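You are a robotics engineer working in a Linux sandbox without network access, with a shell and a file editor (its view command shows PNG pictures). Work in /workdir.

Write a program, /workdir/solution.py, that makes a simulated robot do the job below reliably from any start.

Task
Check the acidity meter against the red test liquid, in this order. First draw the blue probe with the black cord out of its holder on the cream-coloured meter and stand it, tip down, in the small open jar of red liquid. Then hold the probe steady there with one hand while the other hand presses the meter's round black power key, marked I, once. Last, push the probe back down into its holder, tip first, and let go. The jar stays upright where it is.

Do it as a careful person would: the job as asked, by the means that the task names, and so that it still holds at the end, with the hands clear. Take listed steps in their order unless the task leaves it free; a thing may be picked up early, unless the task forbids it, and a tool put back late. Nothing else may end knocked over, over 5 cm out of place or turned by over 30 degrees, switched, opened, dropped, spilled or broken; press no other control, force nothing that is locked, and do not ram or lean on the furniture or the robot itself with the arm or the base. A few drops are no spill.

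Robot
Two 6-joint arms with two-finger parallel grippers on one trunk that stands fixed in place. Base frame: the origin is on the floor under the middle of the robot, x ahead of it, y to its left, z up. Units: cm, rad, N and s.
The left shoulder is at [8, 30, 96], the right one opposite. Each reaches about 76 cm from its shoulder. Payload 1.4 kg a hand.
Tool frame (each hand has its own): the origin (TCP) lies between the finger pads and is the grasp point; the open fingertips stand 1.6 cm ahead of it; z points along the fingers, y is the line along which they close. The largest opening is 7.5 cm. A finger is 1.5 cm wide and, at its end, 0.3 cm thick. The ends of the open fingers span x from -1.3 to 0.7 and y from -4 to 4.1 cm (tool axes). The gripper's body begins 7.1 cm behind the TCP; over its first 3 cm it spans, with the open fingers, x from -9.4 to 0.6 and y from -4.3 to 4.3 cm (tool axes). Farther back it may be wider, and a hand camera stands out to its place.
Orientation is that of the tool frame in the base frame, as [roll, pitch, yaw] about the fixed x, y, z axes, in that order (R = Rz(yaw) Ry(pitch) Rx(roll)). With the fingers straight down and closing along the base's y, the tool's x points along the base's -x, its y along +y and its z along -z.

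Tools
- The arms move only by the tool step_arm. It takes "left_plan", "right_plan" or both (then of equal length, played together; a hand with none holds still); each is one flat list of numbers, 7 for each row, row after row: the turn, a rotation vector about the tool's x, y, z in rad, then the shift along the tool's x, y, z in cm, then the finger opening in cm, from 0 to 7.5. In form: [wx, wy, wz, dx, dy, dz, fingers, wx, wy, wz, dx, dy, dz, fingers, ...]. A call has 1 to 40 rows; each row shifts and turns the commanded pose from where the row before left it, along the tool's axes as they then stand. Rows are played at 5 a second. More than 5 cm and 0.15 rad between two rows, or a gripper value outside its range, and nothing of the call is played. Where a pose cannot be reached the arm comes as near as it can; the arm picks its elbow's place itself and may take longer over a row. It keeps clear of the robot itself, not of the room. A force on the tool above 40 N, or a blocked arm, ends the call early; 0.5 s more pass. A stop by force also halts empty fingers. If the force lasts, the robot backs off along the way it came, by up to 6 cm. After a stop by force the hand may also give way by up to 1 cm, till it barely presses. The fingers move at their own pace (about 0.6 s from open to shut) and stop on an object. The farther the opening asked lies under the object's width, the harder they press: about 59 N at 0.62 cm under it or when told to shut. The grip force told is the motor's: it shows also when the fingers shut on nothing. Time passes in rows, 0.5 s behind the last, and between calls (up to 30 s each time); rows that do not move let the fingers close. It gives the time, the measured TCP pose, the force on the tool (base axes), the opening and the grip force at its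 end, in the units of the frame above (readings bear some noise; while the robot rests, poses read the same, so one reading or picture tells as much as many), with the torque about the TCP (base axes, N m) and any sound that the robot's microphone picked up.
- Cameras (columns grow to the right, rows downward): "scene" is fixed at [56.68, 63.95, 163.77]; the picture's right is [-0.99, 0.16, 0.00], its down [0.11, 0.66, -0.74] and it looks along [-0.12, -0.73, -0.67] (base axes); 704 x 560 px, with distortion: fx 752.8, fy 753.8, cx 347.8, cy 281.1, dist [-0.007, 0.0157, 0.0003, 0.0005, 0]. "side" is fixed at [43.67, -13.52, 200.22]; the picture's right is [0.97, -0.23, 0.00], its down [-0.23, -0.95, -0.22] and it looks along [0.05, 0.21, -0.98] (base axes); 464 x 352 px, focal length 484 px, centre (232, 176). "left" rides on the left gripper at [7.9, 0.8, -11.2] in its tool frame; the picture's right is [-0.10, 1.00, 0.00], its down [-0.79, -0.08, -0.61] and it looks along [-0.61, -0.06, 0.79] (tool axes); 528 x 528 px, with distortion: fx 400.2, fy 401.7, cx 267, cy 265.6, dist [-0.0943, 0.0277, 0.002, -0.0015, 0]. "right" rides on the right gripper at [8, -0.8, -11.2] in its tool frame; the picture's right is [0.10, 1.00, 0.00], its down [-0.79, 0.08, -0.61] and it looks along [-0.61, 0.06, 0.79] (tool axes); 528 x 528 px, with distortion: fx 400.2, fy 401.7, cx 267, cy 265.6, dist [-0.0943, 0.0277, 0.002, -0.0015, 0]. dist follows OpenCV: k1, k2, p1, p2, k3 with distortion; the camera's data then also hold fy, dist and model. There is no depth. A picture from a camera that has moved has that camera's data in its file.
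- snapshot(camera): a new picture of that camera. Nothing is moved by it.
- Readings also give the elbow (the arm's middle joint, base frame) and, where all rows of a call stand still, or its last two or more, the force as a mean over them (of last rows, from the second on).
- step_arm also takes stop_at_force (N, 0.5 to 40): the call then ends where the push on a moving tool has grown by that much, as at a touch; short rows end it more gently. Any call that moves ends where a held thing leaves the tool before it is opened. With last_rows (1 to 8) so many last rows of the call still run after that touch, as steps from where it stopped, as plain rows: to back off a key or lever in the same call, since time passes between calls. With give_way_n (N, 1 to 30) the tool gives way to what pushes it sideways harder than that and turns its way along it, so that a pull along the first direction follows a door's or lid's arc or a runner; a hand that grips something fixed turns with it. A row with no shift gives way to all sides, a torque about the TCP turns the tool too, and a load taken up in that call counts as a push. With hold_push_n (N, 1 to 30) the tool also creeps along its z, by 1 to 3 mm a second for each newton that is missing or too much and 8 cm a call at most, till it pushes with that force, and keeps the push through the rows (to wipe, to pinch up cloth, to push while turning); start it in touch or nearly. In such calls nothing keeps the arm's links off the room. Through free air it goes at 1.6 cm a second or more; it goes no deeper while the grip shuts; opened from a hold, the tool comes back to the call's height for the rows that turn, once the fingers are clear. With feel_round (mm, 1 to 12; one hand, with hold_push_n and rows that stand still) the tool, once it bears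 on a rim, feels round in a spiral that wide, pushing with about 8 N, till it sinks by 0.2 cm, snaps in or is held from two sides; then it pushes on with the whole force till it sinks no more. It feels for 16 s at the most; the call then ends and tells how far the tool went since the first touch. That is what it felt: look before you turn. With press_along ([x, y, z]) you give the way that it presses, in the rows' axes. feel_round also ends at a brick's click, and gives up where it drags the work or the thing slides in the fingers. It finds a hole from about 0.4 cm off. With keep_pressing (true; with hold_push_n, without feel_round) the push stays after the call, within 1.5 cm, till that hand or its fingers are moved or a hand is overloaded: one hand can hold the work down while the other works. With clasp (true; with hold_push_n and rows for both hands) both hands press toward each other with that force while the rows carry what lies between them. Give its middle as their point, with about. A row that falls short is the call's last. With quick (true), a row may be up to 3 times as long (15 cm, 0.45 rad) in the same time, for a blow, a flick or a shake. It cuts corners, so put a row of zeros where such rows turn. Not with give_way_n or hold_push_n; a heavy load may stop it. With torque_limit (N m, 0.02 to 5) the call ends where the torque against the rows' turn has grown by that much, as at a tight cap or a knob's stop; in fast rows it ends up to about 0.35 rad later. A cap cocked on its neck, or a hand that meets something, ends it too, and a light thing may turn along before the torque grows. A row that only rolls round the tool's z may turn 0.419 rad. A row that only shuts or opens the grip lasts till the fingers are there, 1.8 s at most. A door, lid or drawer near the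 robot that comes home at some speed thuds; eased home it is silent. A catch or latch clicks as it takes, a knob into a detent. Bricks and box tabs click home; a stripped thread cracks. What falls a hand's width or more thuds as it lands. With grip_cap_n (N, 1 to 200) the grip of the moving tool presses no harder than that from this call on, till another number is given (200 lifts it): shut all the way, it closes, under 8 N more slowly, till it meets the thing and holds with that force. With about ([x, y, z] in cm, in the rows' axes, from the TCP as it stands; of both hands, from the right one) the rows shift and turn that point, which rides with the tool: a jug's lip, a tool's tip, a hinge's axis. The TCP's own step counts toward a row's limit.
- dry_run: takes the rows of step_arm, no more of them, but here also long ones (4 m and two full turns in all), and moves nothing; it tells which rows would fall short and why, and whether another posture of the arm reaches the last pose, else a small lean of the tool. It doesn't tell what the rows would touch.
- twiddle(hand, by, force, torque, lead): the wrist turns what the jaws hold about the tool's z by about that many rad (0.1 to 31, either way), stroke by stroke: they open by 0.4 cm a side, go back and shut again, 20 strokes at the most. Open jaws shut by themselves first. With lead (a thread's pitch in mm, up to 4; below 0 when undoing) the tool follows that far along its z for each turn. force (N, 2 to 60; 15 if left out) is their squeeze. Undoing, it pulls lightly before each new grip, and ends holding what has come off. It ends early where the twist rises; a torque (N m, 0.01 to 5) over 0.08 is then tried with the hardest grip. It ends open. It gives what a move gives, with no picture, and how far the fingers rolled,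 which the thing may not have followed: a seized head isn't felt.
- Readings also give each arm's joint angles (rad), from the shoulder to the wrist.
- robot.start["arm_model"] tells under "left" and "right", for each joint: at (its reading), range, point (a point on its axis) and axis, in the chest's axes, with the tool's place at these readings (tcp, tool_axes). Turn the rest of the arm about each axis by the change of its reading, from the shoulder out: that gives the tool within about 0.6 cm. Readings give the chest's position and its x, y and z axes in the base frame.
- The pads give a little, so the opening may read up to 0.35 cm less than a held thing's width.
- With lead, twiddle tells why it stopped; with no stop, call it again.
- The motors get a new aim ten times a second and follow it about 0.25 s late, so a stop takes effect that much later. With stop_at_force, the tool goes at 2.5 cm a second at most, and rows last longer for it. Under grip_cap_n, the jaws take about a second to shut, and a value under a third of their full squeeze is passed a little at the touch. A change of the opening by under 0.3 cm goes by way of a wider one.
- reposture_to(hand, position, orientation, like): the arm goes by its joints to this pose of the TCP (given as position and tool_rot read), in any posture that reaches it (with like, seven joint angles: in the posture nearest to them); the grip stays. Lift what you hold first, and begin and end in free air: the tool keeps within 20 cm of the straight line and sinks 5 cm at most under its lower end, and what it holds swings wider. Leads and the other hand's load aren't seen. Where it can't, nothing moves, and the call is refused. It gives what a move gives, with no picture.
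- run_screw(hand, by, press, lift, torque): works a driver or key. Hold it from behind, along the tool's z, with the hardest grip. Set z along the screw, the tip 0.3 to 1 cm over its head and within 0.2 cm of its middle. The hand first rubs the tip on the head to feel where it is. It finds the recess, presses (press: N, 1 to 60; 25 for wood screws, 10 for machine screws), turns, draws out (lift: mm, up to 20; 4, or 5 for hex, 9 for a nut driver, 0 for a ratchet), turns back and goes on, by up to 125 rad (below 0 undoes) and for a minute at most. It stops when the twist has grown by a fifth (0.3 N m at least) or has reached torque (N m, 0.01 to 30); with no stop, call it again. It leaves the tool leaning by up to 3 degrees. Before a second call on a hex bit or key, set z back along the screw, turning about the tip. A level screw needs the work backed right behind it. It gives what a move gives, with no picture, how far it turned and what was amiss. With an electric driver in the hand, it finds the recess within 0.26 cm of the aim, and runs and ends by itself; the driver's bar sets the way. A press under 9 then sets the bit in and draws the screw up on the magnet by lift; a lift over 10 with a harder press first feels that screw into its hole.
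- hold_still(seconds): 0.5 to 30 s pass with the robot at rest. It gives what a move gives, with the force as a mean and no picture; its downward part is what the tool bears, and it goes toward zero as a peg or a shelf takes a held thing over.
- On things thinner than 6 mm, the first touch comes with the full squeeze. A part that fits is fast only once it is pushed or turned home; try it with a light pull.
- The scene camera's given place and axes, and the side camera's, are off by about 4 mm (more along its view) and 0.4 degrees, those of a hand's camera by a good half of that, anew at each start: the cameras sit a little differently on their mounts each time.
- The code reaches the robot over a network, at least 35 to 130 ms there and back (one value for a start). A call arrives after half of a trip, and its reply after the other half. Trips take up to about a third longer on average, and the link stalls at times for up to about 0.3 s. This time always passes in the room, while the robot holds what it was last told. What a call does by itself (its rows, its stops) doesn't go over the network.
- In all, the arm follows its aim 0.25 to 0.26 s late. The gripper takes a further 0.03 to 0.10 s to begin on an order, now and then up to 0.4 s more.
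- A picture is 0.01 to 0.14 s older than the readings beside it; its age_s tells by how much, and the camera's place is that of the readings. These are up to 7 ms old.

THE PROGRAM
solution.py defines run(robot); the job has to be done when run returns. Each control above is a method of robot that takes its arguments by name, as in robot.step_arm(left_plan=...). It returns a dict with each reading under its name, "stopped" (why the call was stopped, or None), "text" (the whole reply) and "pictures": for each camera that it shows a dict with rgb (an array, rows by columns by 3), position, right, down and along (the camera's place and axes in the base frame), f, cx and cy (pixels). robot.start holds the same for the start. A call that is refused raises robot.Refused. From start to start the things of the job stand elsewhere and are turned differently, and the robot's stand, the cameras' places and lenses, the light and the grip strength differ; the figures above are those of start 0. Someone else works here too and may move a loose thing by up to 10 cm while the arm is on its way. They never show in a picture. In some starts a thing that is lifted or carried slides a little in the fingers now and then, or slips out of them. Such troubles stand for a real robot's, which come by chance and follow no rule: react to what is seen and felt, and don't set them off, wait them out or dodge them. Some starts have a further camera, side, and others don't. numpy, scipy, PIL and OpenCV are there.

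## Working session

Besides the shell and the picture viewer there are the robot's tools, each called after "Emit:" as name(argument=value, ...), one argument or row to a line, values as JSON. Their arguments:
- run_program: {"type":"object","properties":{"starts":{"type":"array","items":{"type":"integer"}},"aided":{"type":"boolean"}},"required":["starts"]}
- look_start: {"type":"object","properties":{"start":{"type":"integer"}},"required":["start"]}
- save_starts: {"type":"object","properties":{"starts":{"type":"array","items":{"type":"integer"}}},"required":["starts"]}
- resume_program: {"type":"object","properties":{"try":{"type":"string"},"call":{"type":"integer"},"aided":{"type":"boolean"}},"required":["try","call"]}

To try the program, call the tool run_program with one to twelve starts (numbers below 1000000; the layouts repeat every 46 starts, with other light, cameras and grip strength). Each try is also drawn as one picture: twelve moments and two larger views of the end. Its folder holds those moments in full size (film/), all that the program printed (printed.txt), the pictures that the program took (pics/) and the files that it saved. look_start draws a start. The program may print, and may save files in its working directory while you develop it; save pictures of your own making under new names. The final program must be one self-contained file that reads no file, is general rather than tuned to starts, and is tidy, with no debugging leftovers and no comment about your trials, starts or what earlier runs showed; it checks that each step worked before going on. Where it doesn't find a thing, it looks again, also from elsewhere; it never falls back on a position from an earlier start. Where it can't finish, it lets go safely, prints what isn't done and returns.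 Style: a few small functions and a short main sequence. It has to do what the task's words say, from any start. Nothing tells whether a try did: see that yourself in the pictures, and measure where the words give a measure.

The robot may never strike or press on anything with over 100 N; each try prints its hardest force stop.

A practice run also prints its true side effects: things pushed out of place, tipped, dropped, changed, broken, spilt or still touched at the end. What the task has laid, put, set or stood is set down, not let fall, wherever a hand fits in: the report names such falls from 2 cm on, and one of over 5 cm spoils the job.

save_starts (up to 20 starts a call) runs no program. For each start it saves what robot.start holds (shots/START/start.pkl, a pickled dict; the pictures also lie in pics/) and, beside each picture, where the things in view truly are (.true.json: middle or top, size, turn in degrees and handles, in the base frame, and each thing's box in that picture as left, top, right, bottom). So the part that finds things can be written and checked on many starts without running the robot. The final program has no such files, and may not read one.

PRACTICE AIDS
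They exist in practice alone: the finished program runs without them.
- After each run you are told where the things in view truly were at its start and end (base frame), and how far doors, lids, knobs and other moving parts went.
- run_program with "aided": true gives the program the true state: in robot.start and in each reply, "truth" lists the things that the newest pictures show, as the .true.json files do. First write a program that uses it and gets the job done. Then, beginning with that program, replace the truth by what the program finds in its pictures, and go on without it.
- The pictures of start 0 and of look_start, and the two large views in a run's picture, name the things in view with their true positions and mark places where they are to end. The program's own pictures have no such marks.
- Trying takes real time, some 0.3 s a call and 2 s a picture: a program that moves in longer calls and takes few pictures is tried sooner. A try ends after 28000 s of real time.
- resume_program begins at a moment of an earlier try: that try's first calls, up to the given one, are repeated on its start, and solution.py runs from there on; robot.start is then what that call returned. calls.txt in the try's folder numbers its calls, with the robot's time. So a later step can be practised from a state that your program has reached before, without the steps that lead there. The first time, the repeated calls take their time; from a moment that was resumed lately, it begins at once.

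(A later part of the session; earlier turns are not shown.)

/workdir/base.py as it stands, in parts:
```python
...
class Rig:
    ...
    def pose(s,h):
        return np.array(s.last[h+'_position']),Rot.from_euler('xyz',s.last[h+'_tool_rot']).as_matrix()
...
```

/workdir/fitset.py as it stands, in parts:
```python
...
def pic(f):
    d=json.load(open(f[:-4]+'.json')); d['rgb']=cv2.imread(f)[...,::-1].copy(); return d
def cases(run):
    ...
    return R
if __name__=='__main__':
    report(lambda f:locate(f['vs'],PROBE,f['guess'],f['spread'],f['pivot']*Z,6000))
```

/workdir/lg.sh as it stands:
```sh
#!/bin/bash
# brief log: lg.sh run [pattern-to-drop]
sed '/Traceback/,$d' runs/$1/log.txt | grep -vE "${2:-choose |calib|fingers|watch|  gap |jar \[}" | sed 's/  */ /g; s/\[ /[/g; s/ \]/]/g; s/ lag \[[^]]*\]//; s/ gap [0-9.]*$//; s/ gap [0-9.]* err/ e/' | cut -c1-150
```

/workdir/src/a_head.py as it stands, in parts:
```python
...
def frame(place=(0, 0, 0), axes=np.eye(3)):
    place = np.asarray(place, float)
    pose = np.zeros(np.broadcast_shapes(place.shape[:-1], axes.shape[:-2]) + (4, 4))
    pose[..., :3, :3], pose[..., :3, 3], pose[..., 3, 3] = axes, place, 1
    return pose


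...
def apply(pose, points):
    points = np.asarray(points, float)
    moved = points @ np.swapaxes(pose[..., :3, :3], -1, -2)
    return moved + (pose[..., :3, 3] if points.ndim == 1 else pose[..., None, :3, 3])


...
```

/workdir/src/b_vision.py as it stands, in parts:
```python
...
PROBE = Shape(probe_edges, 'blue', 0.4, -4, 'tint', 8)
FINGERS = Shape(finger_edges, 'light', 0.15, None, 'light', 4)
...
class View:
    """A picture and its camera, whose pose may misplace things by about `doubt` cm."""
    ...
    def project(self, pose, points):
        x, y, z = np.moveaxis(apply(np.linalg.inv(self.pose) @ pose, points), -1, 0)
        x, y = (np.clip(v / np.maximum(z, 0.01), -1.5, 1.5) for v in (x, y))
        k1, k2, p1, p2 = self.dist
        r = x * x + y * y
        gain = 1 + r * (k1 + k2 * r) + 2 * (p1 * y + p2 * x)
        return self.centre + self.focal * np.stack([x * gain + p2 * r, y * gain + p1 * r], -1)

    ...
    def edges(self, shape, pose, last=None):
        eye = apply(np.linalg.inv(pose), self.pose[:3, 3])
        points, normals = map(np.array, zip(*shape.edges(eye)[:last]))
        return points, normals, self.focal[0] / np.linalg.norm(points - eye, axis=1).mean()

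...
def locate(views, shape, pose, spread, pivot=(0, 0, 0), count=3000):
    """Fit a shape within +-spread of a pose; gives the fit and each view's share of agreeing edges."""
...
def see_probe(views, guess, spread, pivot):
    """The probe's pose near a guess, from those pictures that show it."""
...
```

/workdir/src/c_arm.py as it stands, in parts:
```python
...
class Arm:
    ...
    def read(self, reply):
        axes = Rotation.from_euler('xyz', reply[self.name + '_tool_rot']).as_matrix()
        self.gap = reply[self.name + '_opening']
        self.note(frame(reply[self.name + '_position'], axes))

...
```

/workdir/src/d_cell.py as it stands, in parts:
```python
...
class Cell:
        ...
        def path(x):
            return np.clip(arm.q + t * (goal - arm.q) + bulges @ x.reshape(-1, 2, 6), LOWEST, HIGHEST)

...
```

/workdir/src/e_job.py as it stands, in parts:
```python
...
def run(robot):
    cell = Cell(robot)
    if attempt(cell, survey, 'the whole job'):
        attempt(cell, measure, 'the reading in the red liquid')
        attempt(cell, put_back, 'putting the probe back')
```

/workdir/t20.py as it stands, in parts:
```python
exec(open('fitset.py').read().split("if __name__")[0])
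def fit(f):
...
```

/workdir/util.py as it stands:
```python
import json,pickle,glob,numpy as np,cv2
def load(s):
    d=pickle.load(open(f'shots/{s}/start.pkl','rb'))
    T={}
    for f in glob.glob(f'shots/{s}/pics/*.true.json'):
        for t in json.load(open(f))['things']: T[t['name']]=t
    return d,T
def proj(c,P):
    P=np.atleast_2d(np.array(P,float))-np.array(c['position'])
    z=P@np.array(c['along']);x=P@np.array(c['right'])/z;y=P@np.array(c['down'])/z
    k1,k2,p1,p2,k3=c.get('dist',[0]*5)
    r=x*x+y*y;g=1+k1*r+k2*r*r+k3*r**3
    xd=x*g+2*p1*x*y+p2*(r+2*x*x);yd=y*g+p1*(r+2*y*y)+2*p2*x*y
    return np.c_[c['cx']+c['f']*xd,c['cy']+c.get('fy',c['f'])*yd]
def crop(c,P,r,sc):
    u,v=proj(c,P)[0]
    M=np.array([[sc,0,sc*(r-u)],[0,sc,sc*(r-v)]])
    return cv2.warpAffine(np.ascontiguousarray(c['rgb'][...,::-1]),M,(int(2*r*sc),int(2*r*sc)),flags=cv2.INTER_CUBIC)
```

```bash
cd /workdir; cp -r src bak/src7; ./lg.sh 030_start143 "watch|  gap |jar \[|fingers|steer" | sed -n '1,75p'
```

```text
 0 0 survey
 3 6 follow l [-55.25 43.11 25.14] [17. 57. -0.] e [-0.24 -0.17 0.14]
 4 12 follow r [-55.15 -36.64 25.12] [-18. 57. -0.] e [-0.14 0.08 0.12]
 4 12 choose l [-0.2 -0.25 6.81 0.01 -0.01] cost 1.6 gap 5.0 spare 1.7
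 5 19 follow l [-15.12 4.91 12.55] [-40. 31. 0.] e [0.15 -0. 0.5]
 7 19 calib left [0.82] before [-0.96 0.63 0.05] [-1. 0.5 -0.6 0. -1.8 3.4] [0.71 -0.41 0.09]
 7 19 choose l [0.09 -0.2 9.44 -0.03 0.01] cost 2.5 gap 4.8 spare 2.5
 8 23 follow l [-20.09 0.54 12.93] [-26. 36. -0.] e [0.04 0.01 -0.65]
 10 23 calib left [0.86] before [0.17 0.06 -0.02] [-1. 0.5 -0.6 0.1 -1.6 3.4] [0.61 -0.37 0.1]
 11 30 follow l [-54.33 43.36 25.22] [19. 57. 6.] e [0.05 -0.02 -0.01]
 11 30 choose r [-0.22 -0.16 2.99 -0.05 0.03] cost 0.7 gap 6.5 spare 1.5
 12 37 follow r [-15.16 -7.89 12.34] [-2. 38. -1.] e [0.08 0.04 0.22]
 14 37 calib right [0.99] before [-0.63 0.69 -0.82] [-0.5 -0.2 -0.4 -0.7 -0.1 -0.9] [0.04 -0.18 -0.02]
 14 37 choose r [0.18 -0.08 8.68 -0.03 0.02] cost 1.4 gap 5.0 spare 2.5
 15 41 follow r [-17.94 -15.69 14.86] [23. 43. -0.] e [-0.03 0.13 -0.49]
 17 41 calib right [0.99] before [-0.01 -0.19 -0.03] [-0.6 -0.2 -0.4 -0.4 -0.3 -1.] [0.16 -0.01 -0.02]
 18 47 follow r [-55.02 -37.03 25.38] [-19. 56. -2.] e [-0.19 -0.04 0.06]
 18 47 measure
 18 47 fetch
 18 47 choose_carrier
 18 47 choose l [0.01 -0.65 -0.43 1. -0.72] cost 99.3 gap 0.3 spare -0.6
 18 47 choose r [-0.04 -0.57 -0.37 0.59 -0.3] cost 15.6 gap 1.1 spare 0.6
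 18 47 choose l [-0.35 -0.31 7.11 0.04 0.05] cost 2.2 gap 6.0 spare 1.8
 19 55 follow l [-13.96 10.87 13.52] [-44. 31. 0.] e [-0.06 -0.01 0.04]
 21 55 calib left [0.9] before [-0.25 -0.13 0.08] [-1.1 0.9 -0.9 -0.3 -2.2 3.1] [0.45 -0.29 0.12]
 21 55 probe [-0.12 0.1 8.5] tip [-0.09 0.05 1.] tilt 0.4 [0.4 0.46] TRUE [0. 0. 8.5] tilt 0
 21 55 take right
 22 58 choose r [-0.03 0. -0.05] cost 8.2 gap 0.9 spare 0.8
 24 69 follow r [-6.73 -1.99 12.69] [19. -10. -1.] e [-0.11 0.07 0.23]
 27 69 calib left [0.91] before [0.01 -0. -0.03] [-1. 0.8 -0.9 -0.3 -2.1 3.1] [0.43 -0.36 0.11]
 27 69 probe [-0.1 0.08 8.4] tip [-0.14 0.12 0.9] tilt 0.5 [0.29 0.38 0.46] TRUE [0. 0. 8.5] tilt 0
 27 69 choose r [-0.01 0. -0.1] cost 8.8 gap 1.1 spare 0.7
 29 80 follow r [-0.93 -0.23 13.36] [19. -10. 0.] e [-0.03 0.01 0.3]
 30 83 lift_out right
 30 83 choose r [0. -0.58 -0.17] cost 7.6 gap 0.9 spare 0.6
 31 89 follow r [-0.22 -0.15 8.3] [19. -14. -0.] e [0.16 -0. -1.06]
 36 93 calib left [0.89] before [0.01 0.04 -0.01] [-1.1 0.7 -0.7 -0.3 -2.1 3.1] [0.46 -0.39 0.09]
 36 93 probe [-0.81 -0.12 17.4] tip [-0.1 -0.25 9.94] tilt 5.6 [0.46 1. 0.98] TRUE [-0.8 -0.1 17.5] tilt 5
 36 93 held [-1.27 -0.39 12.41] pitch -10
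 36 93 stand_in_jar right
 36 93 line_up right
 37 100 follow l [-54.37 43.54 25.16] [20. 57. 7.] e [0.01 -0.02 -0.09]
 37 100 choose r [-0.35 0.05] cost 0.5 gap 3.2 spare 5.9
 38 106 TEXT heard: thud
 38 106 TEXT stopped in row 30 (right hand): the held thing left the tool; the commanded pose is now the measured one
 38 106 TROUBLE follow the right arm was stopped: stopped in row 30 (right hand): the held thing left the tool; the commanded pose is now the measured
 38 106 clear_hands
 39 108 let_go right
 40 111 choose r [0.] cost 0.0 gap 5.1 spare 11.7
 41 117 follow r [-26.2 2.05 25.47] [16. -12. 4.] e [0.26 0.13 -0.16]
 43 126 follow r [-54.73 -36.79 25.65] [-18. 56. -2.] e [0.1 0.2 0.33]
 46 130 follow r [-53. -21. 25.28] [29. 57. -1.] e [-0.07 -0.04 -0.03]
 48 130 calib right [0.68] before [-0.33 0.37 -1.15] [-0.5 1.3 -2.1 -1. -0. -0.8] [-0.71 -0.37 -0.03]
 49 134 follow r [-54.95 -37.79 25.74] [-19. 55. -2.] e [0.01 0.05 -0.01]
 49 134 probe [-0.01 0. 8.45] tip [-0.01 0. 0.95] tilt 0.0 [0. 0.] TRUE [-7. 9.7 1.4] tilt 84
 49 134 probe [-32.86 1.35 7.88] tip [-33.6 1.25 0.42] tilt 5.7 [0.04 0.06] TRUE [-7. 9.7 1.4] tilt 84
 50 138 follow l [-52.11 27.32 25.05] [-26. 58. 7.] e [0.13 0.03 -0.19]
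 52 138 calib left [0.91] before [0.02 -0.07 -0.77] [-1.1 2.1 -3.3 0.5 -2.1 3.1] [0.01 -0.13 -0.04]
 53 142 follow l [-54.19 44.05 25.86] [21. 56. 7.] e [0.29 0.04 0.14]
 53 142 probe [-0.01 0. 8.45] tip [-0.01 0. 0.95] tilt 0.0 [0. 0.] TRUE [-7. 9.7 1.4] tilt 84
 53 142 probe [-33.46 0.9 7.9] tip [-33.45 0.72 0.4] tilt 1.4 [0.02 0.1] TRUE [-7. 9.7 1.4] tilt 84
 54 147 follow r [-56.88 -13.52 25.66] [52. 56. -1.] e [0.02 -0.02 -0.08]
 57 152 follow r [-54.85 -37.85 25.88] [-19. 55. -2.] e [0.12 -0.02 0.14]
 57 152 probe [-0.01 0. 8.45] tip [-0.01 0. 0.95] tilt 0.0 [0. 0.] TRUE [-7. 9.7 1.4] tilt 84
 57 152 probe [-33.61 0.74 7.88] tip [-32.67 3.09 0.81] tilt 19.7 [0.19 0.12] TRUE [-7. 9.7 1.4] tilt 84
 58 157 follow l [-56.23 19.98 25.8] [-49. 57. 7.] e [-0.06 0.16 0.08]
 60 157 calib left [0.85] before [-0.12 -0.09 -0.12] [-1.3 2.2 -3. 0.2 -2.3 3.] [0.01 0.01 0.05]
 61 162 follow l [-53.88 44.21 25.61] [20. 57. 6.] e [0.49 0.01 -0.13]
 61 162 probe [-0.02 0. 8.45] tip [-0.02 0. 0.95] tilt 0.0 [0. 0.] TRUE [-7. 9.7 1.4] tilt 84
 61 162 probe [-33.65 0.83 7.92] tip [-33.37 0.67 0.43] tilt 2.5 [0.06 0.12] TRUE [-7. 9.7 1.4] tilt 84
 61 162 TROUBLE clear_hands the probe is not to be seen 
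 61 162 measure
 61 162 fetch
 61 162 choose_carrier
 61 162 TROUBLE choose the left arm has no room there 
```

View /workdir/runs/030_start143/film.png

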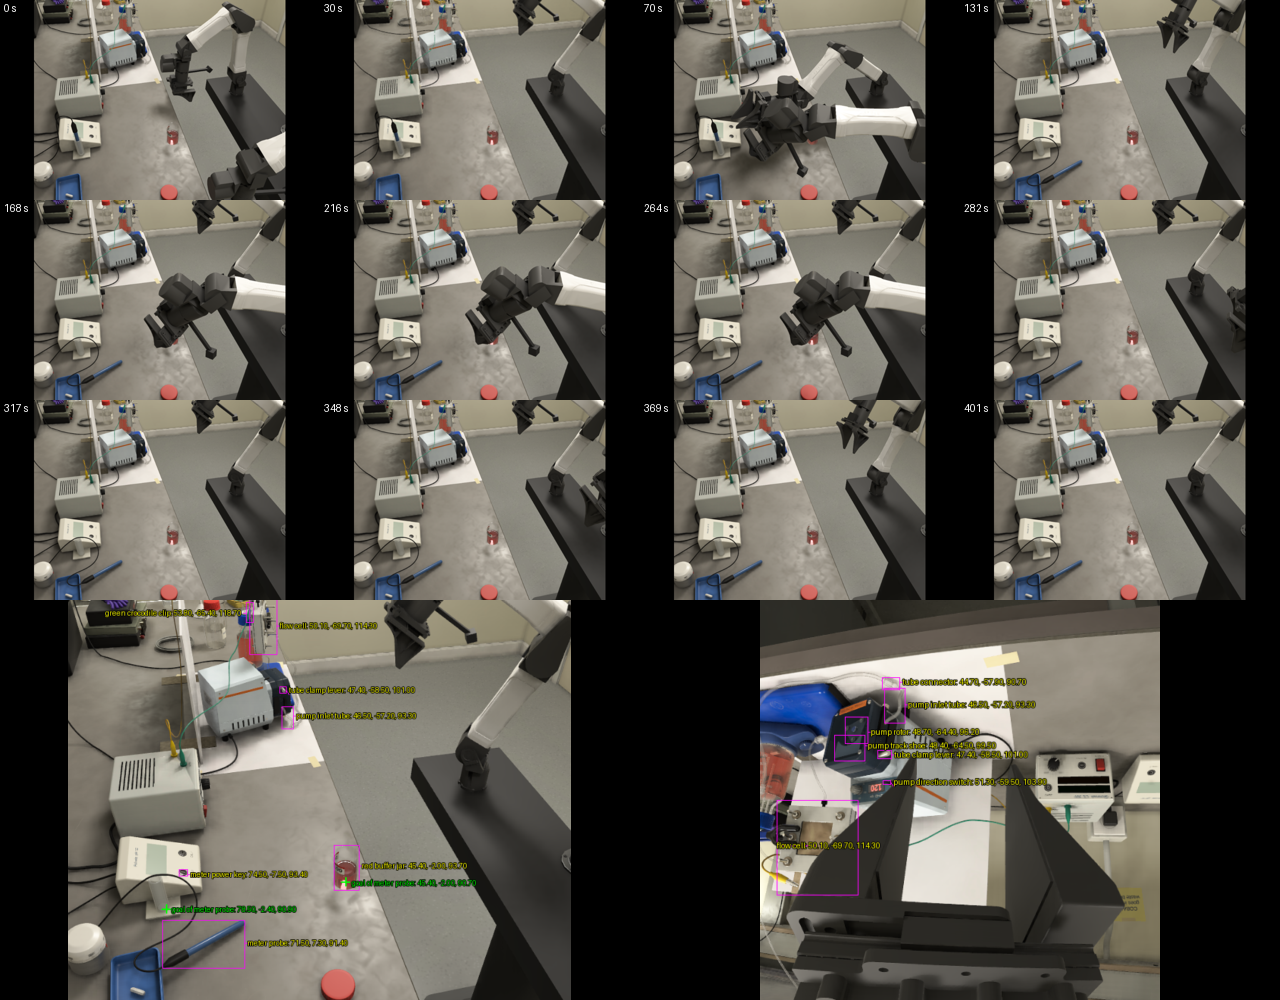

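```bash
cd /workdir && grep -E "  gap |held " runs/030_start143/log.txt | head -5; for s in 145 165 187 211; do echo $s; grep -E " held " runs/030_start$s/log.txt | sed 's/  */ /g' | awk '{printf "%s ", $0; if (NR%2==0) print ""}' | head -6 | cut -c1-170; echo; done; sed -n 36,42p runs/030_start143/calls.txt | cut -c1-200; ls runs/030_start143/pics/*.png | sed -n 12,26p | xargs -n1 basename | tr '\n' ' '
```

```text
 22    58          gap r 4.54
 30    83          gap r 1.26
 36    93        held [-1.27 -0.39 12.41] pitch -10 gap 1.24
 38   106        TEXT stopped in row 30 (right hand): the held thing left the tool; the commanded pose is now the measured one
 38   106        TROUBLE follow the right arm was stopped: stopped in row 30 (right hand): the held thing left the tool; the commanded pose is now the measured one 
145
 36 94 held [-1.16 -0.05 12.1 ] pitch -9 gap 1.42  42 115 held [-1.02 -0.18 11.97] pitch -9 gap 1.42 
 49 123 held [-1.04 -0.18 12.02] pitch -8 gap 1.42  57 137 held [-1.07 0.08 11.78] pitch -8 gap 1.42 
 83 188 held [-0.01 -0.04 12.41] pitch 8 gap 1.42 148 302 held [-0.88 0.07 12.08] pitch -8 gap 1.43 
153 310 held [-0.81 -0.17 12.19] pitch -8 gap 1.43 159 332 held [-0.87 -0.07 12.06] pitch -8 gap 1.43 
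168 342 held [-0.88 -0.06 12.05] pitch -8 gap 1.43 176 351 held [-0.88 -0.04 11.98] pitch -8 gap 1.43 
187 380 held [-0.91 -0.04 12.09] pitch -8 gap 1.43 197 392 held [-0.87 -0.03 12.04] pitch -8 gap 1.43 

165
 36 95 held [-1.08 -0.02 12.12] pitch -11 gap 1.41  43 118 held [-0.8 -0.25 12.24] pitch -10 gap 1.41 
 53 130 held [-0.79 -0.25 12.31] pitch -10 gap 1.41  61 141 held [-0.84 -0.44 12.34] pitch -10 gap 1.41 
 66 150 held [-0.84 -0.16 11.45] pitch -11 gap 1.41  92 205 held [-0.27 -0.06 12.58] pitch 6 gap 1.44 
154 314 held [-1. 0.21 11.87] pitch -11 gap 1.41 160 324 held [-1.18 -0.03 12. ] pitch -12 gap 1.41 
166 345 held [-1.23 0.02 11.6 ] pitch -12 gap 1.41 174 356 held [-1.17 0.02 11.62] pitch -12 gap 1.41 
183 367 held [-1.08 0.07 11.61] pitch -11 gap 1.41 192 378 held [-1.14 0.03 11.47] pitch -11 gap 1.41 

187
 53 158 held [-0.98 0.07 12. ] pitch -9 gap 1.31  60 181 held [-0.91 -0.33 11.64] pitch -9 gap 1.31 
 70 193 held [-0.87 -0.34 11.74] pitch -9 gap 1.31  75 202 held [-0.91 -0.16 11.71] pitch -9 gap 1.31 
 97 244 held [-0.11 -0.06 12.38] pitch 7 gap 1.45 159 353 held [-0.5 0.05 11.94] pitch -10 gap 1.43 
164 361 held [-0.58 -0.17 12.18] pitch -10 gap 1.43 171 384 held [-0.63 -0.04 11.92] pitch -10 gap 1.43 
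180 395 held [-0.69 -0.03 12. ] pitch -10 gap 1.43 188 403 held [-0.66 -0.04 11.83] pitch -10 gap 1.43 
196 415 held [-0.54 0.15 11.83] pitch -10 gap 1.43 

211
 36 95 held [-1.09 0.03 12.22] pitch -10 gap 1.4  43 118 held [-0.99 -0.34 12.04] pitch -10 gap 1.4 
 54 132 held [-0.99 -0.32 12.14] pitch -10 gap 1.4  63 148 held [-1.06 -0.05 11.47] pitch -11 gap 1.4 
 86 197 held [0.17 0.01 9.88] pitch 9 gap 1.44 136 331 held [-1.6 -0.05 12.19] pitch -13 gap 1.4 
142 350 held [-1.33 -0.03 12. ] pitch -12 gap 1.4 151 361 held [-1.32 0.07 11.92] pitch -12 gap 1.4 
156 365 held [-1.32 0.08 11.88] pitch -12 gap 1.4 163 378 held [-1.42 0.18 11.67] pitch -12 gap 1.4 
216 511 held [-1.58 -0. 11.74] pitch -15 gap 1.4 223 529 held [-1.5 -0.06 11.65] pitch -14 gap 1.4 

36 93.0 s snapshot
37 99.8 s step_arm
38 106.4 s step_arm
39 108.2 s step_arm
40 110.9 s step_arm
41 116.6 s step_arm
42 125.3 s step_arm
019_scene.png 021_right.png 022_scene.png 027_left.png 028_scene.png 033_right.png 034_left.png 035_scene.png 044_right.png 045_left.png 046_scene.png 058_scene.png 059_scene.png 061_right.png 062_scene.png 
```

```bash
cd /workdir && export OMP_NUM_THREADS=1 && cat > t22.py <<'EOF'
exec(open('fitset.py').read().split("if __name__")[0])
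def tiles(run,n,r=3.5,size=260):
    f=[f for f in cases(run) if f['n']==n][0]; p=see_probe(f['vs'],f['guess'],f['spread'],f['pivot']); out=[]
    for v in f['vs']:
        im=cv2.imread(v.file); c=v.project(p,[12.3*Z])[0]; sc=v.focal[0]/np.linalg.norm(apply(p,12.3*Z)-v.pose[:3,3]); k=size/2/(r*sc)
        t=cv2.warpAffine(im,np.array([[k,0,size/2-k*c[0]],[0,k,size/2-k*c[1]]]),(size,size),flags=cv2.INTER_CUBIC)
        t=(255*(t/255.)**.55).astype('u1'); cv2.putText(t,f'{run[-3:]} {n}',(3,14),0,.5,(0,255,255),1); out.append(t)
    return out[:3]+[np.zeros_like(out[0])]*(3-len(out))
if __name__=='__main__':
    rows=[np.hstack(tiles('runs/'+a,n)) for a,n in (('030_start143',36),('030_start187',53),('030_start211',136),('030_start145',36))]
    cv2.imwrite('o.png',np.vstack([np.hstack(rows[:2]),np.hstack(rows[2:])]))
EOF
python t22.py
```

```text
(no output)
```

View /workdir/o.png

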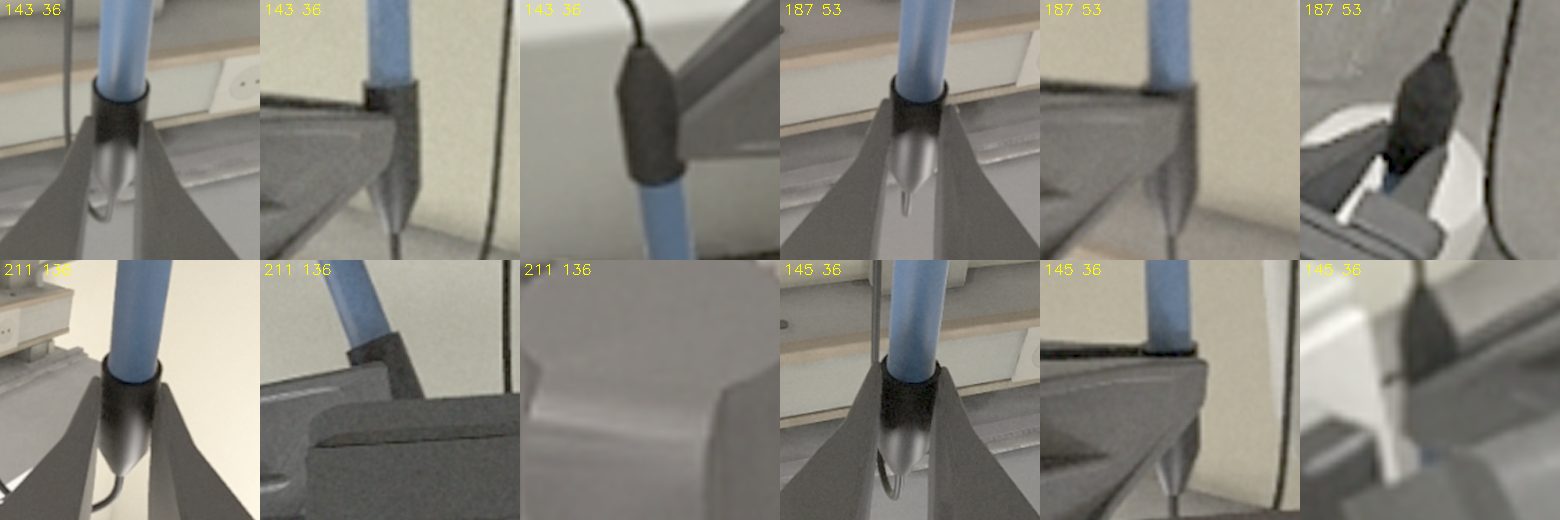

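```bash
cd /workdir && for s in 187 145 165 211; do echo == $s; grep -E "fingers \[|calib right|take|hover|TROUBLE|  gap r 1|  gap r 0|  gap r -" runs/030_start$s/log.txt | sed 's/  */ /g; s/\[ /[/g; s/ \]/]/g' | awk '/hover/{h++} {if(h<1||c++<1)print}' | cut -c1-130 | head -19; done; grep "fingers \[" runs/030_start143/log.txt
```

```text
== 187
 7 18 fingers [0.96]
 14 39 fingers [0.61]
 14 39 calib right [0.99] before [-0.08 -0.53 -0.45] [0.2 -0.2 -0.2 -0.2 -0.7 -1.2] [0.08 -0.16 0.]
 17 44 calib right [0.99] before [0.03 -0.32 -0.05] [0.1 -0.6 0.2 -0.1 -0.9 -1.5] [0.21 0.19 -0.05]
 21 57 take right
 29 83 gap r 0.0
 32 95 TROUBLE take the fingers missed the probe 
 39 120 take right
 48 147 gap r 1.33
 75 202 TROUBLE find_jar the jar is not to be seen [0. 0.11 0.]
 85 222 take left
 98 248 hover right
== 145
 7 18 fingers [0.96]
 14 40 fingers [0.96]
 14 40 calib right [0.97] before [-0.7 0.03 1.39] [-0.2 0.8 -0.2 1.8 0.2 0.2] [1.27 0.71 0.24]
 14 40 TROUBLE find_jar the jar is not to be seen [0. 0.]
 17 44 calib right [0.98] before [-0. -0.26 0.23] [0.3 0.5 0.2 1.8 0.7 0.6] [1.55 0.62 0.19]
 17 44 TROUBLE find_jar the jar is not to be seen [0. 0.19]
 18 50 TROUBLE choose the left arm has no room there 
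 21 58 take right
 30 85 gap r 1.42
 67 154 take left
 72 163 TROUBLE find_jar the jar is not to be seen [0. 0.11 0.]
 84 192 hover right
== 165
 7 19 fingers [0.96]
 7 19 TROUBLE find_jar the jar is not to be seen [0. 0.]
 10 23 TROUBLE find_jar the jar is not to be seen [0. 0.]
 14 38 fingers [0.96]
 14 38 calib right [0.96] before [-0.35 -0.01 -1.07] [-0.2 -0.4 -0.4 -0.5 -0.4 -0.5] [-0.02 -0.15 -0.01]
 14 38 TROUBLE find_jar the jar is not to be seen [0. 0.22]
 17 42 calib right [0.99] before [-0.07 -0.14 -0.11] [-0.3 -0.4 -0.5 -0.6 -0.6 -0.7] [-0.05 -0.02 -0.03]
 17 42 TROUBLE find_jar the jar is not to be seen [0. 0.]
 18 48 TROUBLE choose the left arm has no room there 
 21 56 TROUBLE find_jar the jar is not to be seen [0. 0.]
 21 56 take right
 30 85 gap r 1.41
 76 171 take left
 93 210 hover right
== 211
 7 19 fingers [0.89]
 14 39 fingers [0.79]
 14 39 calib right [0.98] before [0.35 -0.35 -1.11] [0.2 -0.8 -0. -0.3 -0.6 -0.4] [-0.43 -0.31 -0.05]
 17 43 calib right [0.99] before [-0.11 -0.08 -0.02] [0.1 -0.7 -0.2 -0.4 -0.6 -0.6] [-0.4 -0.17 -0.04]
 18 49 TROUBLE choose the left arm has no room there 
 21 57 take right
 30 85 gap r 1.4
 73 168 take left
 86 197 TROUBLE find_jar the jar is not to be seen [0. 0.36 0.25]
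 86 197 TROUBLE settle_in_jar the probe does not stand in the jar 
101 234 calib right [0.78] before [-0.55 0.39 -1.46] [0.2 1.1 -2. -1.3 -0.3 -0.2] [-1.46 -0.52 0.02]
101 234 TROUBLE find_jar the jar is not to be seen [0.19 0.]
102 238 TROUBLE choose the left arm has no room there 
106 245 take right
114 271 gap r 0.0
116 278 TROUBLE take the fingers missed the probe 
120 296 TROUBLE choose the left arm has no room there 
123 302 take right
128 313 TROUBLE find_jar the jar is not to be seen [0. 0.14 0.]
  7    19    fingers [0.82]
 14    37    fingers [0.75]
```

```bash
cd /workdir && export OMP_NUM_THREADS=1 && head -c 700 runs/030_start143/pics/$(ls runs/030_start143/pics | grep right.json | sed -n 2p) | tr -d ' \n'; echo; cat > t23.py <<'EOF'
exec(open('fitset.py').read().split("if __name__")[0])
def own(run,h,k=3):
    fs=sorted(glob.glob(f'{run}/pics/*_{h}.png'))[:k]; out=[]
    for f in fs:
        v=View(pic(f),0.2); s=1 if h=='left' else -1
        v.pose=frame((7.95,.8*s,-11.2),Rotation.from_matrix(np.array([[-.1*s,1,0],[-.79,-.08*s,-.61],[-.61,-.06*s,.79]]).T).as_matrix()); v.file=f; out.append(v)
    return out
if __name__=='__main__':
  for s in (143,187,211,145,165,219):
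    o=[]
    for v in own(f'runs/030_start{s}','right'):
        t,sh=locate([v],FINGERS,np.eye(4),[.8,.8,.8,0,0,0]); o.append(f'{v.file[-13:-10]} {t[:3,3]} {sh}')
    print(s,*o,sep=' | ')
  T=[]
  for s in (143,187,211,145):
    v=own(f'runs/030_start{s}','right')[0]; im=cv2.imread(v.file); t,sh=locate([v],FINGERS,np.eye(4),[.8,.8,.8,0,0,0])
    for p in v.project(t,v.edges(FINGERS,t)[0]): cv2.circle(im,tuple(p.round().astype(int).tolist()),1,(0,255,0),-1)
    T.append(im[150:480,50:480])
  cv2.imwrite('o.png',np.vstack([np.hstack(T[:2]),np.hstack(T[2:])]))
EOF
python t23.py
```

```text
{"position":[50.03,-11.81,103.05],"right":[-0.0475,0.9945,-0.0934],"down":[0.0086,0.0939,0.9956],"along":[0.9989,0.0465,-0.0131],"f":400.2,"cx":267.0,"cy":265.6,"fy":401.7,"dist":[-0.0943,0.0277,0.002,-0.0015,0],"model":"radial","age_s":0.035}
143 | 000 [ 0.05  0.01 -0.02] [0.93] | 018 [-0.   -0.04  0.29] [0.71] | 021 [ 0.07  0.   -0.02] [0.89]
187 | 000 [-0.37  0.05 -0.01] [0.75] | 019 [-0.4   0.03  0.17] [0.75] | 022 [-0.36  0.05 -0.04] [1.]
211 | 000 [ 0.15 -0.15  0.06] [0.96] | 018 [ 0.16 -0.16  0.09] [0.79] | 021 [ 0.16 -0.15  0.04] [1.]
145 | 000 [ 0.   -0.13 -0.15] [0.82] | 019 [ 0.03 -0.14 -0.14] [0.93] | 022 [ 0.01 -0.13 -0.14] [1.]
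165 | 000 [ 0.17 -0.1  -0.36] [0.96] | 018 [ 0.19 -0.11 -0.36] [1.] | 021 [ 0.2  -0.11 -0.39] [0.89]
219 | 000 [-0.15  0.11  0.52] [0.75] | 018 [-0.13  0.1   0.49] [1.] | 021 [-0.21  0.06  0.84] [0.71]
```

View /workdir/o.png

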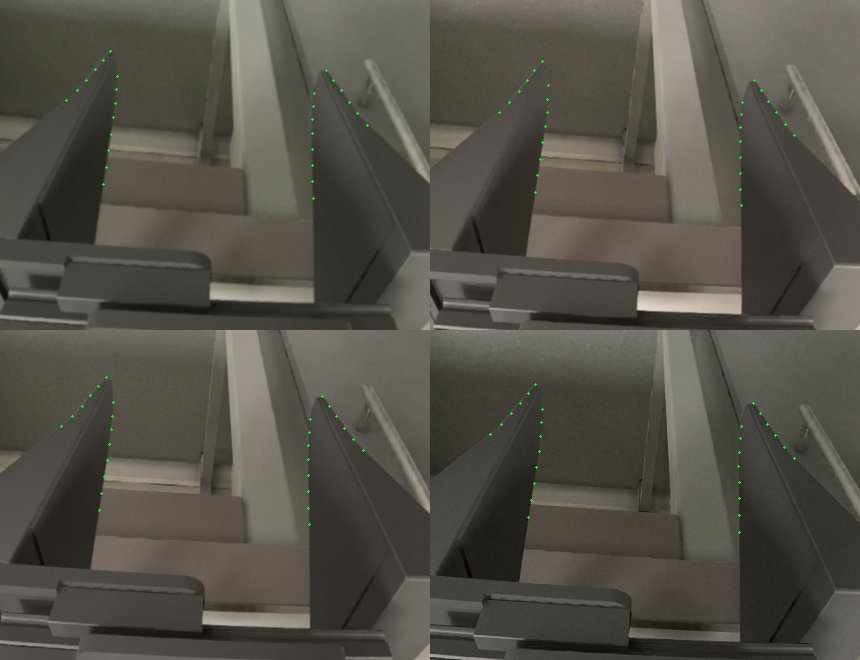

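```bash
cd /workdir && for r in runs/030*; do echo -n "${r:14} "; grep -A8 -m1 " hover right" $r/log.txt | grep -m1 "calib right" | sed 's/  */ /g; s/\[ /[/g; s/ \]/]/g' | cut -c1-130 | tr -d '\n'; echo; done; ./lg.sh 030_start187 "watch|  gap |jar \[|fingers|steer|calib left" | sed -n '23,28p;42,52p'
```

```text
103  87 184 calib right [0.77] before [0.13 0.03 0.08] [-0.2 -0.1 0.6 1.3 -0.5 2.] [0.38 0. 0.22]
114  60 142 calib right [0.76] before [0.11 -0.23 0.07] [1.2 1. -0.3 2.1 2.4 -3.9] [0.74 0.11 0.51]
143 
145  87 198 calib right [0.74] before [0.16 -0.27 0.15] [1. 1.2 -0.8 2.4 1.2 1.1] [1.61 0.08 0.32]
165  96 215 calib right [0.66] before [0.43 -0.22 0.29] [0.5 0.9 -2.2 0. 0.1 -0.2] [-0.38 -0.58 0.15]
187 101 254 calib right [0.74] before [0.38 -0.12 0.21] [0.7 0.5 -1. 0. -0.5 -1.1] [-0.13 -0.52 0.18]
211 
217  62 139 calib right [0.76] before [0.11 -0.18 0.02] [-0.1 1. -0.8 0.4 -1.3 3.1] [1.06 0.26 0.33]
218  64 134 calib right [0.77] before [0.33 0.38 0.39] [0.2 1.1 -1.7 -5.2 -0.3 2.] [-4.28 0.66 0.34]
219 187 385 calib right [0.77] before [0.14 0.14 0.31] [-0.2 0.6 -0.3 1.5 0.2 2.1] [-1.06 0.43 0.38]
 19 57 follow l [-13.68 8.11 13.94] [-42. 33. 0.] e [0.2 0.04 0.51]
 21 57 probe [-0.03 0.01 8.38] tip [0.03 -0.03 0.88] tilt 0.5 [0.38 0.44] TRUE [0. 0. 8.5] tilt 0
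 21 57 take right
 22 60 choose r [-0.03 -0. -0.14] cost 5.8 gap 1.3 spare 1.0
 24 71 follow r [-6.54 -2.32 13.07] [19. -10. -1.] e [-0.02 -0.1 0.17]
 27 71 probe [-0.05 0.04 8.4] tip [-0.01 0.02 0.9] tilt 0.4 [0.29 0.38 0.46] TRUE [0. 0. 8.5] tilt 0
 36 112 choose r [-0.06 -0.54 -0.36 0.5 0.24] cost 13.4 gap 1.2 spare 0.5
 36 112 choose l [-0.33 -0.3 6.21 0.08 0.04] cost 2.1 gap 5.9 spare 2.8
 37 120 follow l [-13.61 10.82 13.45] [-40. 31. 0.] e [-0.05 0.03 0.12]
 39 120 probe [0.34 0.08 8.48] tip [-0.08 0.03 0.99] tilt 3.2 [0.42 0.48] TRUE [0.4 0.1 8.5] tilt 4
 39 120 take right
 40 122 choose r [-0.04 0. -0.03] cost 20.5 gap 1.6 spare 0.0
 42 132 follow r [-5.84 -2.1 12.86] [19. -6. 1.] e [-0.03 0.01 0.12]
 45 132 probe [0.33 0.12 8.41] tip [-0.13 0.07 0.92] tilt 3.6 [0.29 0.38 0.48] TRUE [0.4 0.1 8.5] tilt 4
 45 132 choose r [-0.02 -0. -0.05] cost 21.7 gap 1.6 spare 0.0
 47 144 follow r [-0.22 -0.14 13.33] [20. -6. 1.] e [0.05 0.04 0.25]
 48 147 lift_out right
```

```bash
cd /workdir && ./lg.sh 030_start211 "watch|  gap |jar \[|fingers|steer|calib|choose [lr]" | awk '$1>=60 && $1<=92' | cut -c1-135; echo; ./lg.sh 030_start219 "watch|  gap |jar \[|fingers|steer|calib|choose [lr]" | awk '$1>=40 && $1<=102' | cut -c1-135 | head -60
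```

```text
 63 148 probe [-33.46 15.32 8.43] tip [-33.96 15.36 0.94] tilt 3.8 [0.31 0.5 0.33] TRUE [-33.4 15.3 7.9] tilt 2
 63 148 held [-1.06 -0.05 11.47] pitch -11
 63 148 change_hands right left
 63 148 let_go right
 65 155 follow r [-40.4 13.28 13.9] [18. -5. -2.] e [-0.06 0.13 -0.23]
 68 155 probe [-0.03 -0. 8.45] tip [-0.03 -0. 0.95] tilt 0.0 [0. 0. 0.] TRUE [-33.4 15.3 7.9] tilt 2
 68 155 probe [-33.59 15.37 7.77] tip [-33.61 15.25 0.27] tilt 0.9 [0.38 0.44 0.67] TRUE [-33.4 15.3 7.9] tilt 2
 70 168 follow r [-39.85 5.45 16.52] [65. 48. 1.] e [0.01 -0.01 0.07]
 73 168 probe [-0.03 -0. 8.45] tip [-0.03 -0. 0.95] tilt 0.0 [0. 0. 0.] TRUE [-33.4 15.3 7.9] tilt 2
 73 168 probe [-33.05 14.99 8.3] tip [-33.35 14.98 0.81] tilt 2.3 [0.6 0.58 0.] TRUE [-33.4 15.3 7.9] tilt 2
 73 168 probe [-33.05 14.98 8.3] tip [-33.35 14.96 0.81] tilt 2.3 [0.6 0.58] TRUE [-33.4 15.3 7.9] tilt 2
 73 168 take left
 75 177 follow l [-38.18 18.16 14.01] [-32. 11. -2.] e [-0.05 -0.09 -0.25]
 78 177 probe [-0.03 -0. 8.45] tip [-0.03 -0. 0.95] tilt 0.0 [0. 0. 0.] TRUE [-33.4 15.3 7.9] tilt 2
 78 177 probe [-33.05 15.41 7.91] tip [-33.4 15.41 0.41] tilt 2.7 [0.31 0.67 0.] TRUE [-33.4 15.3 7.9] tilt 2
 78 177 probe [-33.05 15.41 7.91] tip [-33.4 15.41 0.42] tilt 2.7 [0.31 0.67] TRUE [-33.4 15.3 7.9] tilt 2
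 79 183 follow l [-33.19 15.46 12.52] [-26. 10. -1.] e [-0.09 -0.08 -0.24]
 81 193 follow l [-34.24 14.7 1.55] [-39. 7. -0.] e [-0.11 -0.04 -0.15]
 81 193 settle_in_jar left
 82 195 follow l [-34.41 14.79 0.45] [-39. 8. -1.] e [-0.12 -0.03 -0.45]
 86 197 TROUBLE find_jar the jar is not to be seen [0. 0.36 0.25]
 86 197 probe [-34.43 14.93 7.55] tip [-34.45 14.78 0.05] tilt 1.2 [0.31 0.54 0.] TRUE [-35. 14.7 7.9] tilt 1
 86 197 probe [-34.42 15. 10.29] tip [-34.45 14.87 2.79] tilt 1.0 [0.35 0.5] TRUE [-35. 14.7 7.9] tilt 1
 86 197 held [0.17 0.01 9.88] pitch 9
 86 197 TROUBLE settle_in_jar the probe does not stand in the jar 
 86 197 clear_hands
 92 208 let_go left

 42 108 TROUBLE find_jar the jar is not to be seen [0. 0. 0.]
 42 108 probe [-15.37 -0.75 19.22] tip [-15.01 -0.66 11.73] tilt 2.8 [0.52 0.92 0.04] TRUE [-15.7 -0.5 19.2] tilt 3
 42 108 probe [-15.38 -0.75 19.22] tip [-15.02 -0.65 11.73] tilt 2.8 [0.52 0.92] TRUE [-15.7 -0.5 19.2] tilt 3
 42 108 held [-0.6 0.15 12.08] pitch 9
 52 120 TROUBLE find_jar the jar is not to be seen [0. 0. 0.]
 52 120 probe [-14.97 -0.36 16.25] tip [-14.99 -0.42 8.75] tilt 0.5 [0.52 0.92 0.15] TRUE [-15.2 -0.2 16.3] tilt 0
 52 120 probe [-14.96 -0.37 16.26] tip [-14.99 -0.42 8.76] tilt 0.5 [0.54 0.92] TRUE [-15.2 -0.2 16.3] tilt 0
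 52 120 held [-0.58 0.15 12.08] pitch 8
 52 120 line_up right
 53 127 follow l [-49.65 47.59 24.92] [16. 58. -3.] e [-0.16 -0.03 0.03]
 54 132 follow r [-15.16 -0.45 11.37] [24. 6. 1.] e [0.18 0.01 -0.7]
 55 138 follow l [-22. 12.15 17.62] [-60. 45. 1.] e [0.01 0.18 0.14]
 58 138 meter? 0.5 False [0.45]
 58 138 probe [-15.51 -0.62 18.62] tip [-15.21 -0.44 11.13] tilt 2.7 [0.5 0.9 0.] TRUE [-15.7 -0.2 18.8] tilt 3
 58 138 probe [-15.51 -0.61 18.62] tip [-15.21 -0.44 11.13] tilt 2.7 [0.5 0.9] TRUE [-15.7 -0.2 18.8] tilt 3
 58 138 held [-0.49 0.14 12.23] pitch 9
 67 148 meter? 0.5 False [0.45]
 67 148 probe [-15.11 -0.51 16.32] tip [-15. -0.48 8.82] tilt 0.9 [0.5 0.9 0.] TRUE [-15.3 -0.1 16.6] tilt 1
 67 148 probe [-15.11 -0.51 16.32] tip [-15. -0.47 8.82] tilt 0.9 [0.5 0.9] TRUE [-15.3 -0.1 16.6] tilt 1
 67 148 held [-0.44 0.14 12.29] pitch 9
 67 148 settle_in_jar right
 68 156 follow r [-15.11 -0.42 0.38] [24. 10. 1.] e [-0.06 0.01 -0.52]
 71 156 meter? 0.5 False [0.47]
 71 156 probe [-14.94 -0.36 8.06] tip [-14.97 -0.48 0.56] tilt 0.9 [0.42 0.6 0.12] TRUE [-15.1 -0.1 8.] tilt 1
 71 156 probe [-14.94 -0.37 8.06] tip [-14.97 -0.49 0.56] tilt 0.9 [0.42 0.6] TRUE [-15.1 -0.1 8.] tilt 1
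 71 156 held [-0.44 0.13 12.04] pitch 9
 71 156 change_hands right left
 71 156 let_go right
 73 164 follow r [-21.58 -3.13 13.72] [24. 10. 1.] e [0.15 0.04 -0.11]
 76 164 meter? 0.5 False [0.46]
 76 164 probe [-0.01 0.02 8.45] tip [-0.01 0.02 0.95] tilt 0.0 [0. 0. 0.] TRUE [-15.2 -0.1 7.9] tilt 0
 76 164 probe [-15.09 -0.36 7.84] tip [-15.02 -0.36 0.34] tilt 0.5 [0.44 0.54 0.15] TRUE [-15.2 -0.1 7.9] tilt 0
 76 164 probe [-15.1 -0.38 7.83] tip [-15.09 -0.39 0.33] tilt 0.1 [0.44 0.54] TRUE [-15.2 -0.1 7.9] tilt 0
 78 172 follow r [-24.4 -7.39 16.49] [36. 46. -0.] e [0.06 0.04 -0.3]
 81 172 meter? 0.5 False [0.44]
 81 172 probe [-0.01 0.02 8.45] tip [-0.01 0.02 0.95] tilt 0.0 [0. 0. 0.] TRUE [-15.2 -0.1 7.9] tilt 0
 81 172 probe [-15.25 -0.07 7.94] tip [-15.3 -0.11 0.44] tilt 0.5 [0.33 0.5 0.15] TRUE [-15.2 -0.1 7.9] tilt 0
 81 172 probe [-15.26 -0.07 7.94] tip [-15.33 -0.11 0.44] tilt 0.6 [0.33 0.5] TRUE [-15.2 -0.1 7.9] tilt 0
 81 172 take left
 83 183 follow l [-19.11 4.86 13.38] [-49. 7. -1.] e [0.22 0.21 -0.17]
 86 183 TROUBLE find_jar the jar is not to be seen [0. 0.36 0.22]
 86 183 probe [0.01 0.02 8.45] tip [0.01 0.02 0.95] tilt 0.0 [0. 0. 0.] TRUE [-15.2 -0.1 7.9] tilt 0
 86 183 probe [-15.36 0.2 8.12] tip [-13.84 -1.86 1.07] tilt 19.9 [0.38 0.19 0.] TRUE [-15.2 -0.1 7.9] tilt 0
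 87 189 follow l [-15.07 -0.02 13.02] [-49. 6. 0.] e [0.05 0.1 0.15]
 89 196 follow l [-15.12 -0.3 1.41] [-55. 7. -0.] e [-0.07 0.05 -0.29]
 89 196 settle_in_jar left
 90 198 follow l [-15.13 -0.22 0.75] [-55. 7. -0.] e [-0.07 0.13 -0.14]
 96 202 probe [-14.42 -0.22 7.94] tip [-14.73 2.24 0.86] tilt 19.3 [0.1 0.21 0.15] TRUE [-15.2 -0.3 7.9] tilt 0
 96 202 TROUBLE see_held the probe is not to be seen 
 96 202 clear_hands
 97 204 let_go left
 99 212 follow l [-18.93 5.51 13.42] [-55. 6. -1.] e [0.01 -0.05 -0.2]
100 217 follow r [-49.63 -31.95 24.79] [-18. 59. 2.] e [0.01 0.1 -0.04]
101 225 follow l [-49.68 47.47 24.93] [16. 58. -2.] e [-0.06 0.12 0.11]
102 225 measure
102 225 fetch
102 225 choose_carrier
```

```bash
cd /workdir && export OMP_NUM_THREADS=1 && cat > t24.py <<'EOF'
exec(open('fitset.py').read().split("if __name__")[0])
def tiles(run,n,k=-1,r=10,size=330):
    f=[f for f in cases(run) if f['n']==n][k]; p,sh=locate(f['vs'],PROBE,f['guess'],f['spread'],f['pivot']*Z,6000); out=[]
    for v,s in zip(f['vs'],sh):
        im=cv2.imread(v.file); c=v.project(frame(f['true']),[0*Z])[0]; sc=v.focal[0]/np.linalg.norm(f['true']-v.pose[:3,3]); k=size/2/(r*sc)
        t=cv2.warpAffine(im,np.array([[k,0,size/2-k*c[0]],[0,k,size/2-k*c[1]]]),(size,size),flags=cv2.INTER_CUBIC)
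        for q in v.project(p,v.edges(PROBE,p)[0]): cv2.circle(t,tuple((k*(q-c)+size/2).round().astype(int).tolist()),1,(0,255,0),-1)
        cv2.putText(t,f'{run[-3:]} {n} {s:.2f}',(3,14),0,.5,(0,255,255),1); out.append(t)
    return np.hstack((out+[np.zeros_like(out[0])]*3)[:3])
if __name__=='__main__':
    a=sys.argv[1:]; cv2.imwrite('o.png',np.vstack([tiles('runs/'+r,int(n)) for r,n in zip(a[::2],a[1::2])]))
EOF
python t24.py 030_start219 86 030_start219 96 030_start211 86
python - <<'EOF'
import sys; sys.path.insert(0,'/workdir')
from util import *
T=[]
for s in (217,218):
    f=f'/workdir/runs/030_start{s}/pics/000_scene'; c=json.load(open(f+'.json')); im=cv2.imread(f+'.png')
    for sd in (1,-1):
        for p in proj(c,[(6,30*sd,z) for z in (88,90,92,94,96)]+[(8,30*sd,96)]): cv2.circle(im,tuple(int(v) for v in p),2,(0,255,0),-1)
    T.append(im)
cv2.imwrite('/workdir/o2.png',np.hstack(T))
EOF
```

```text
(no output)
```

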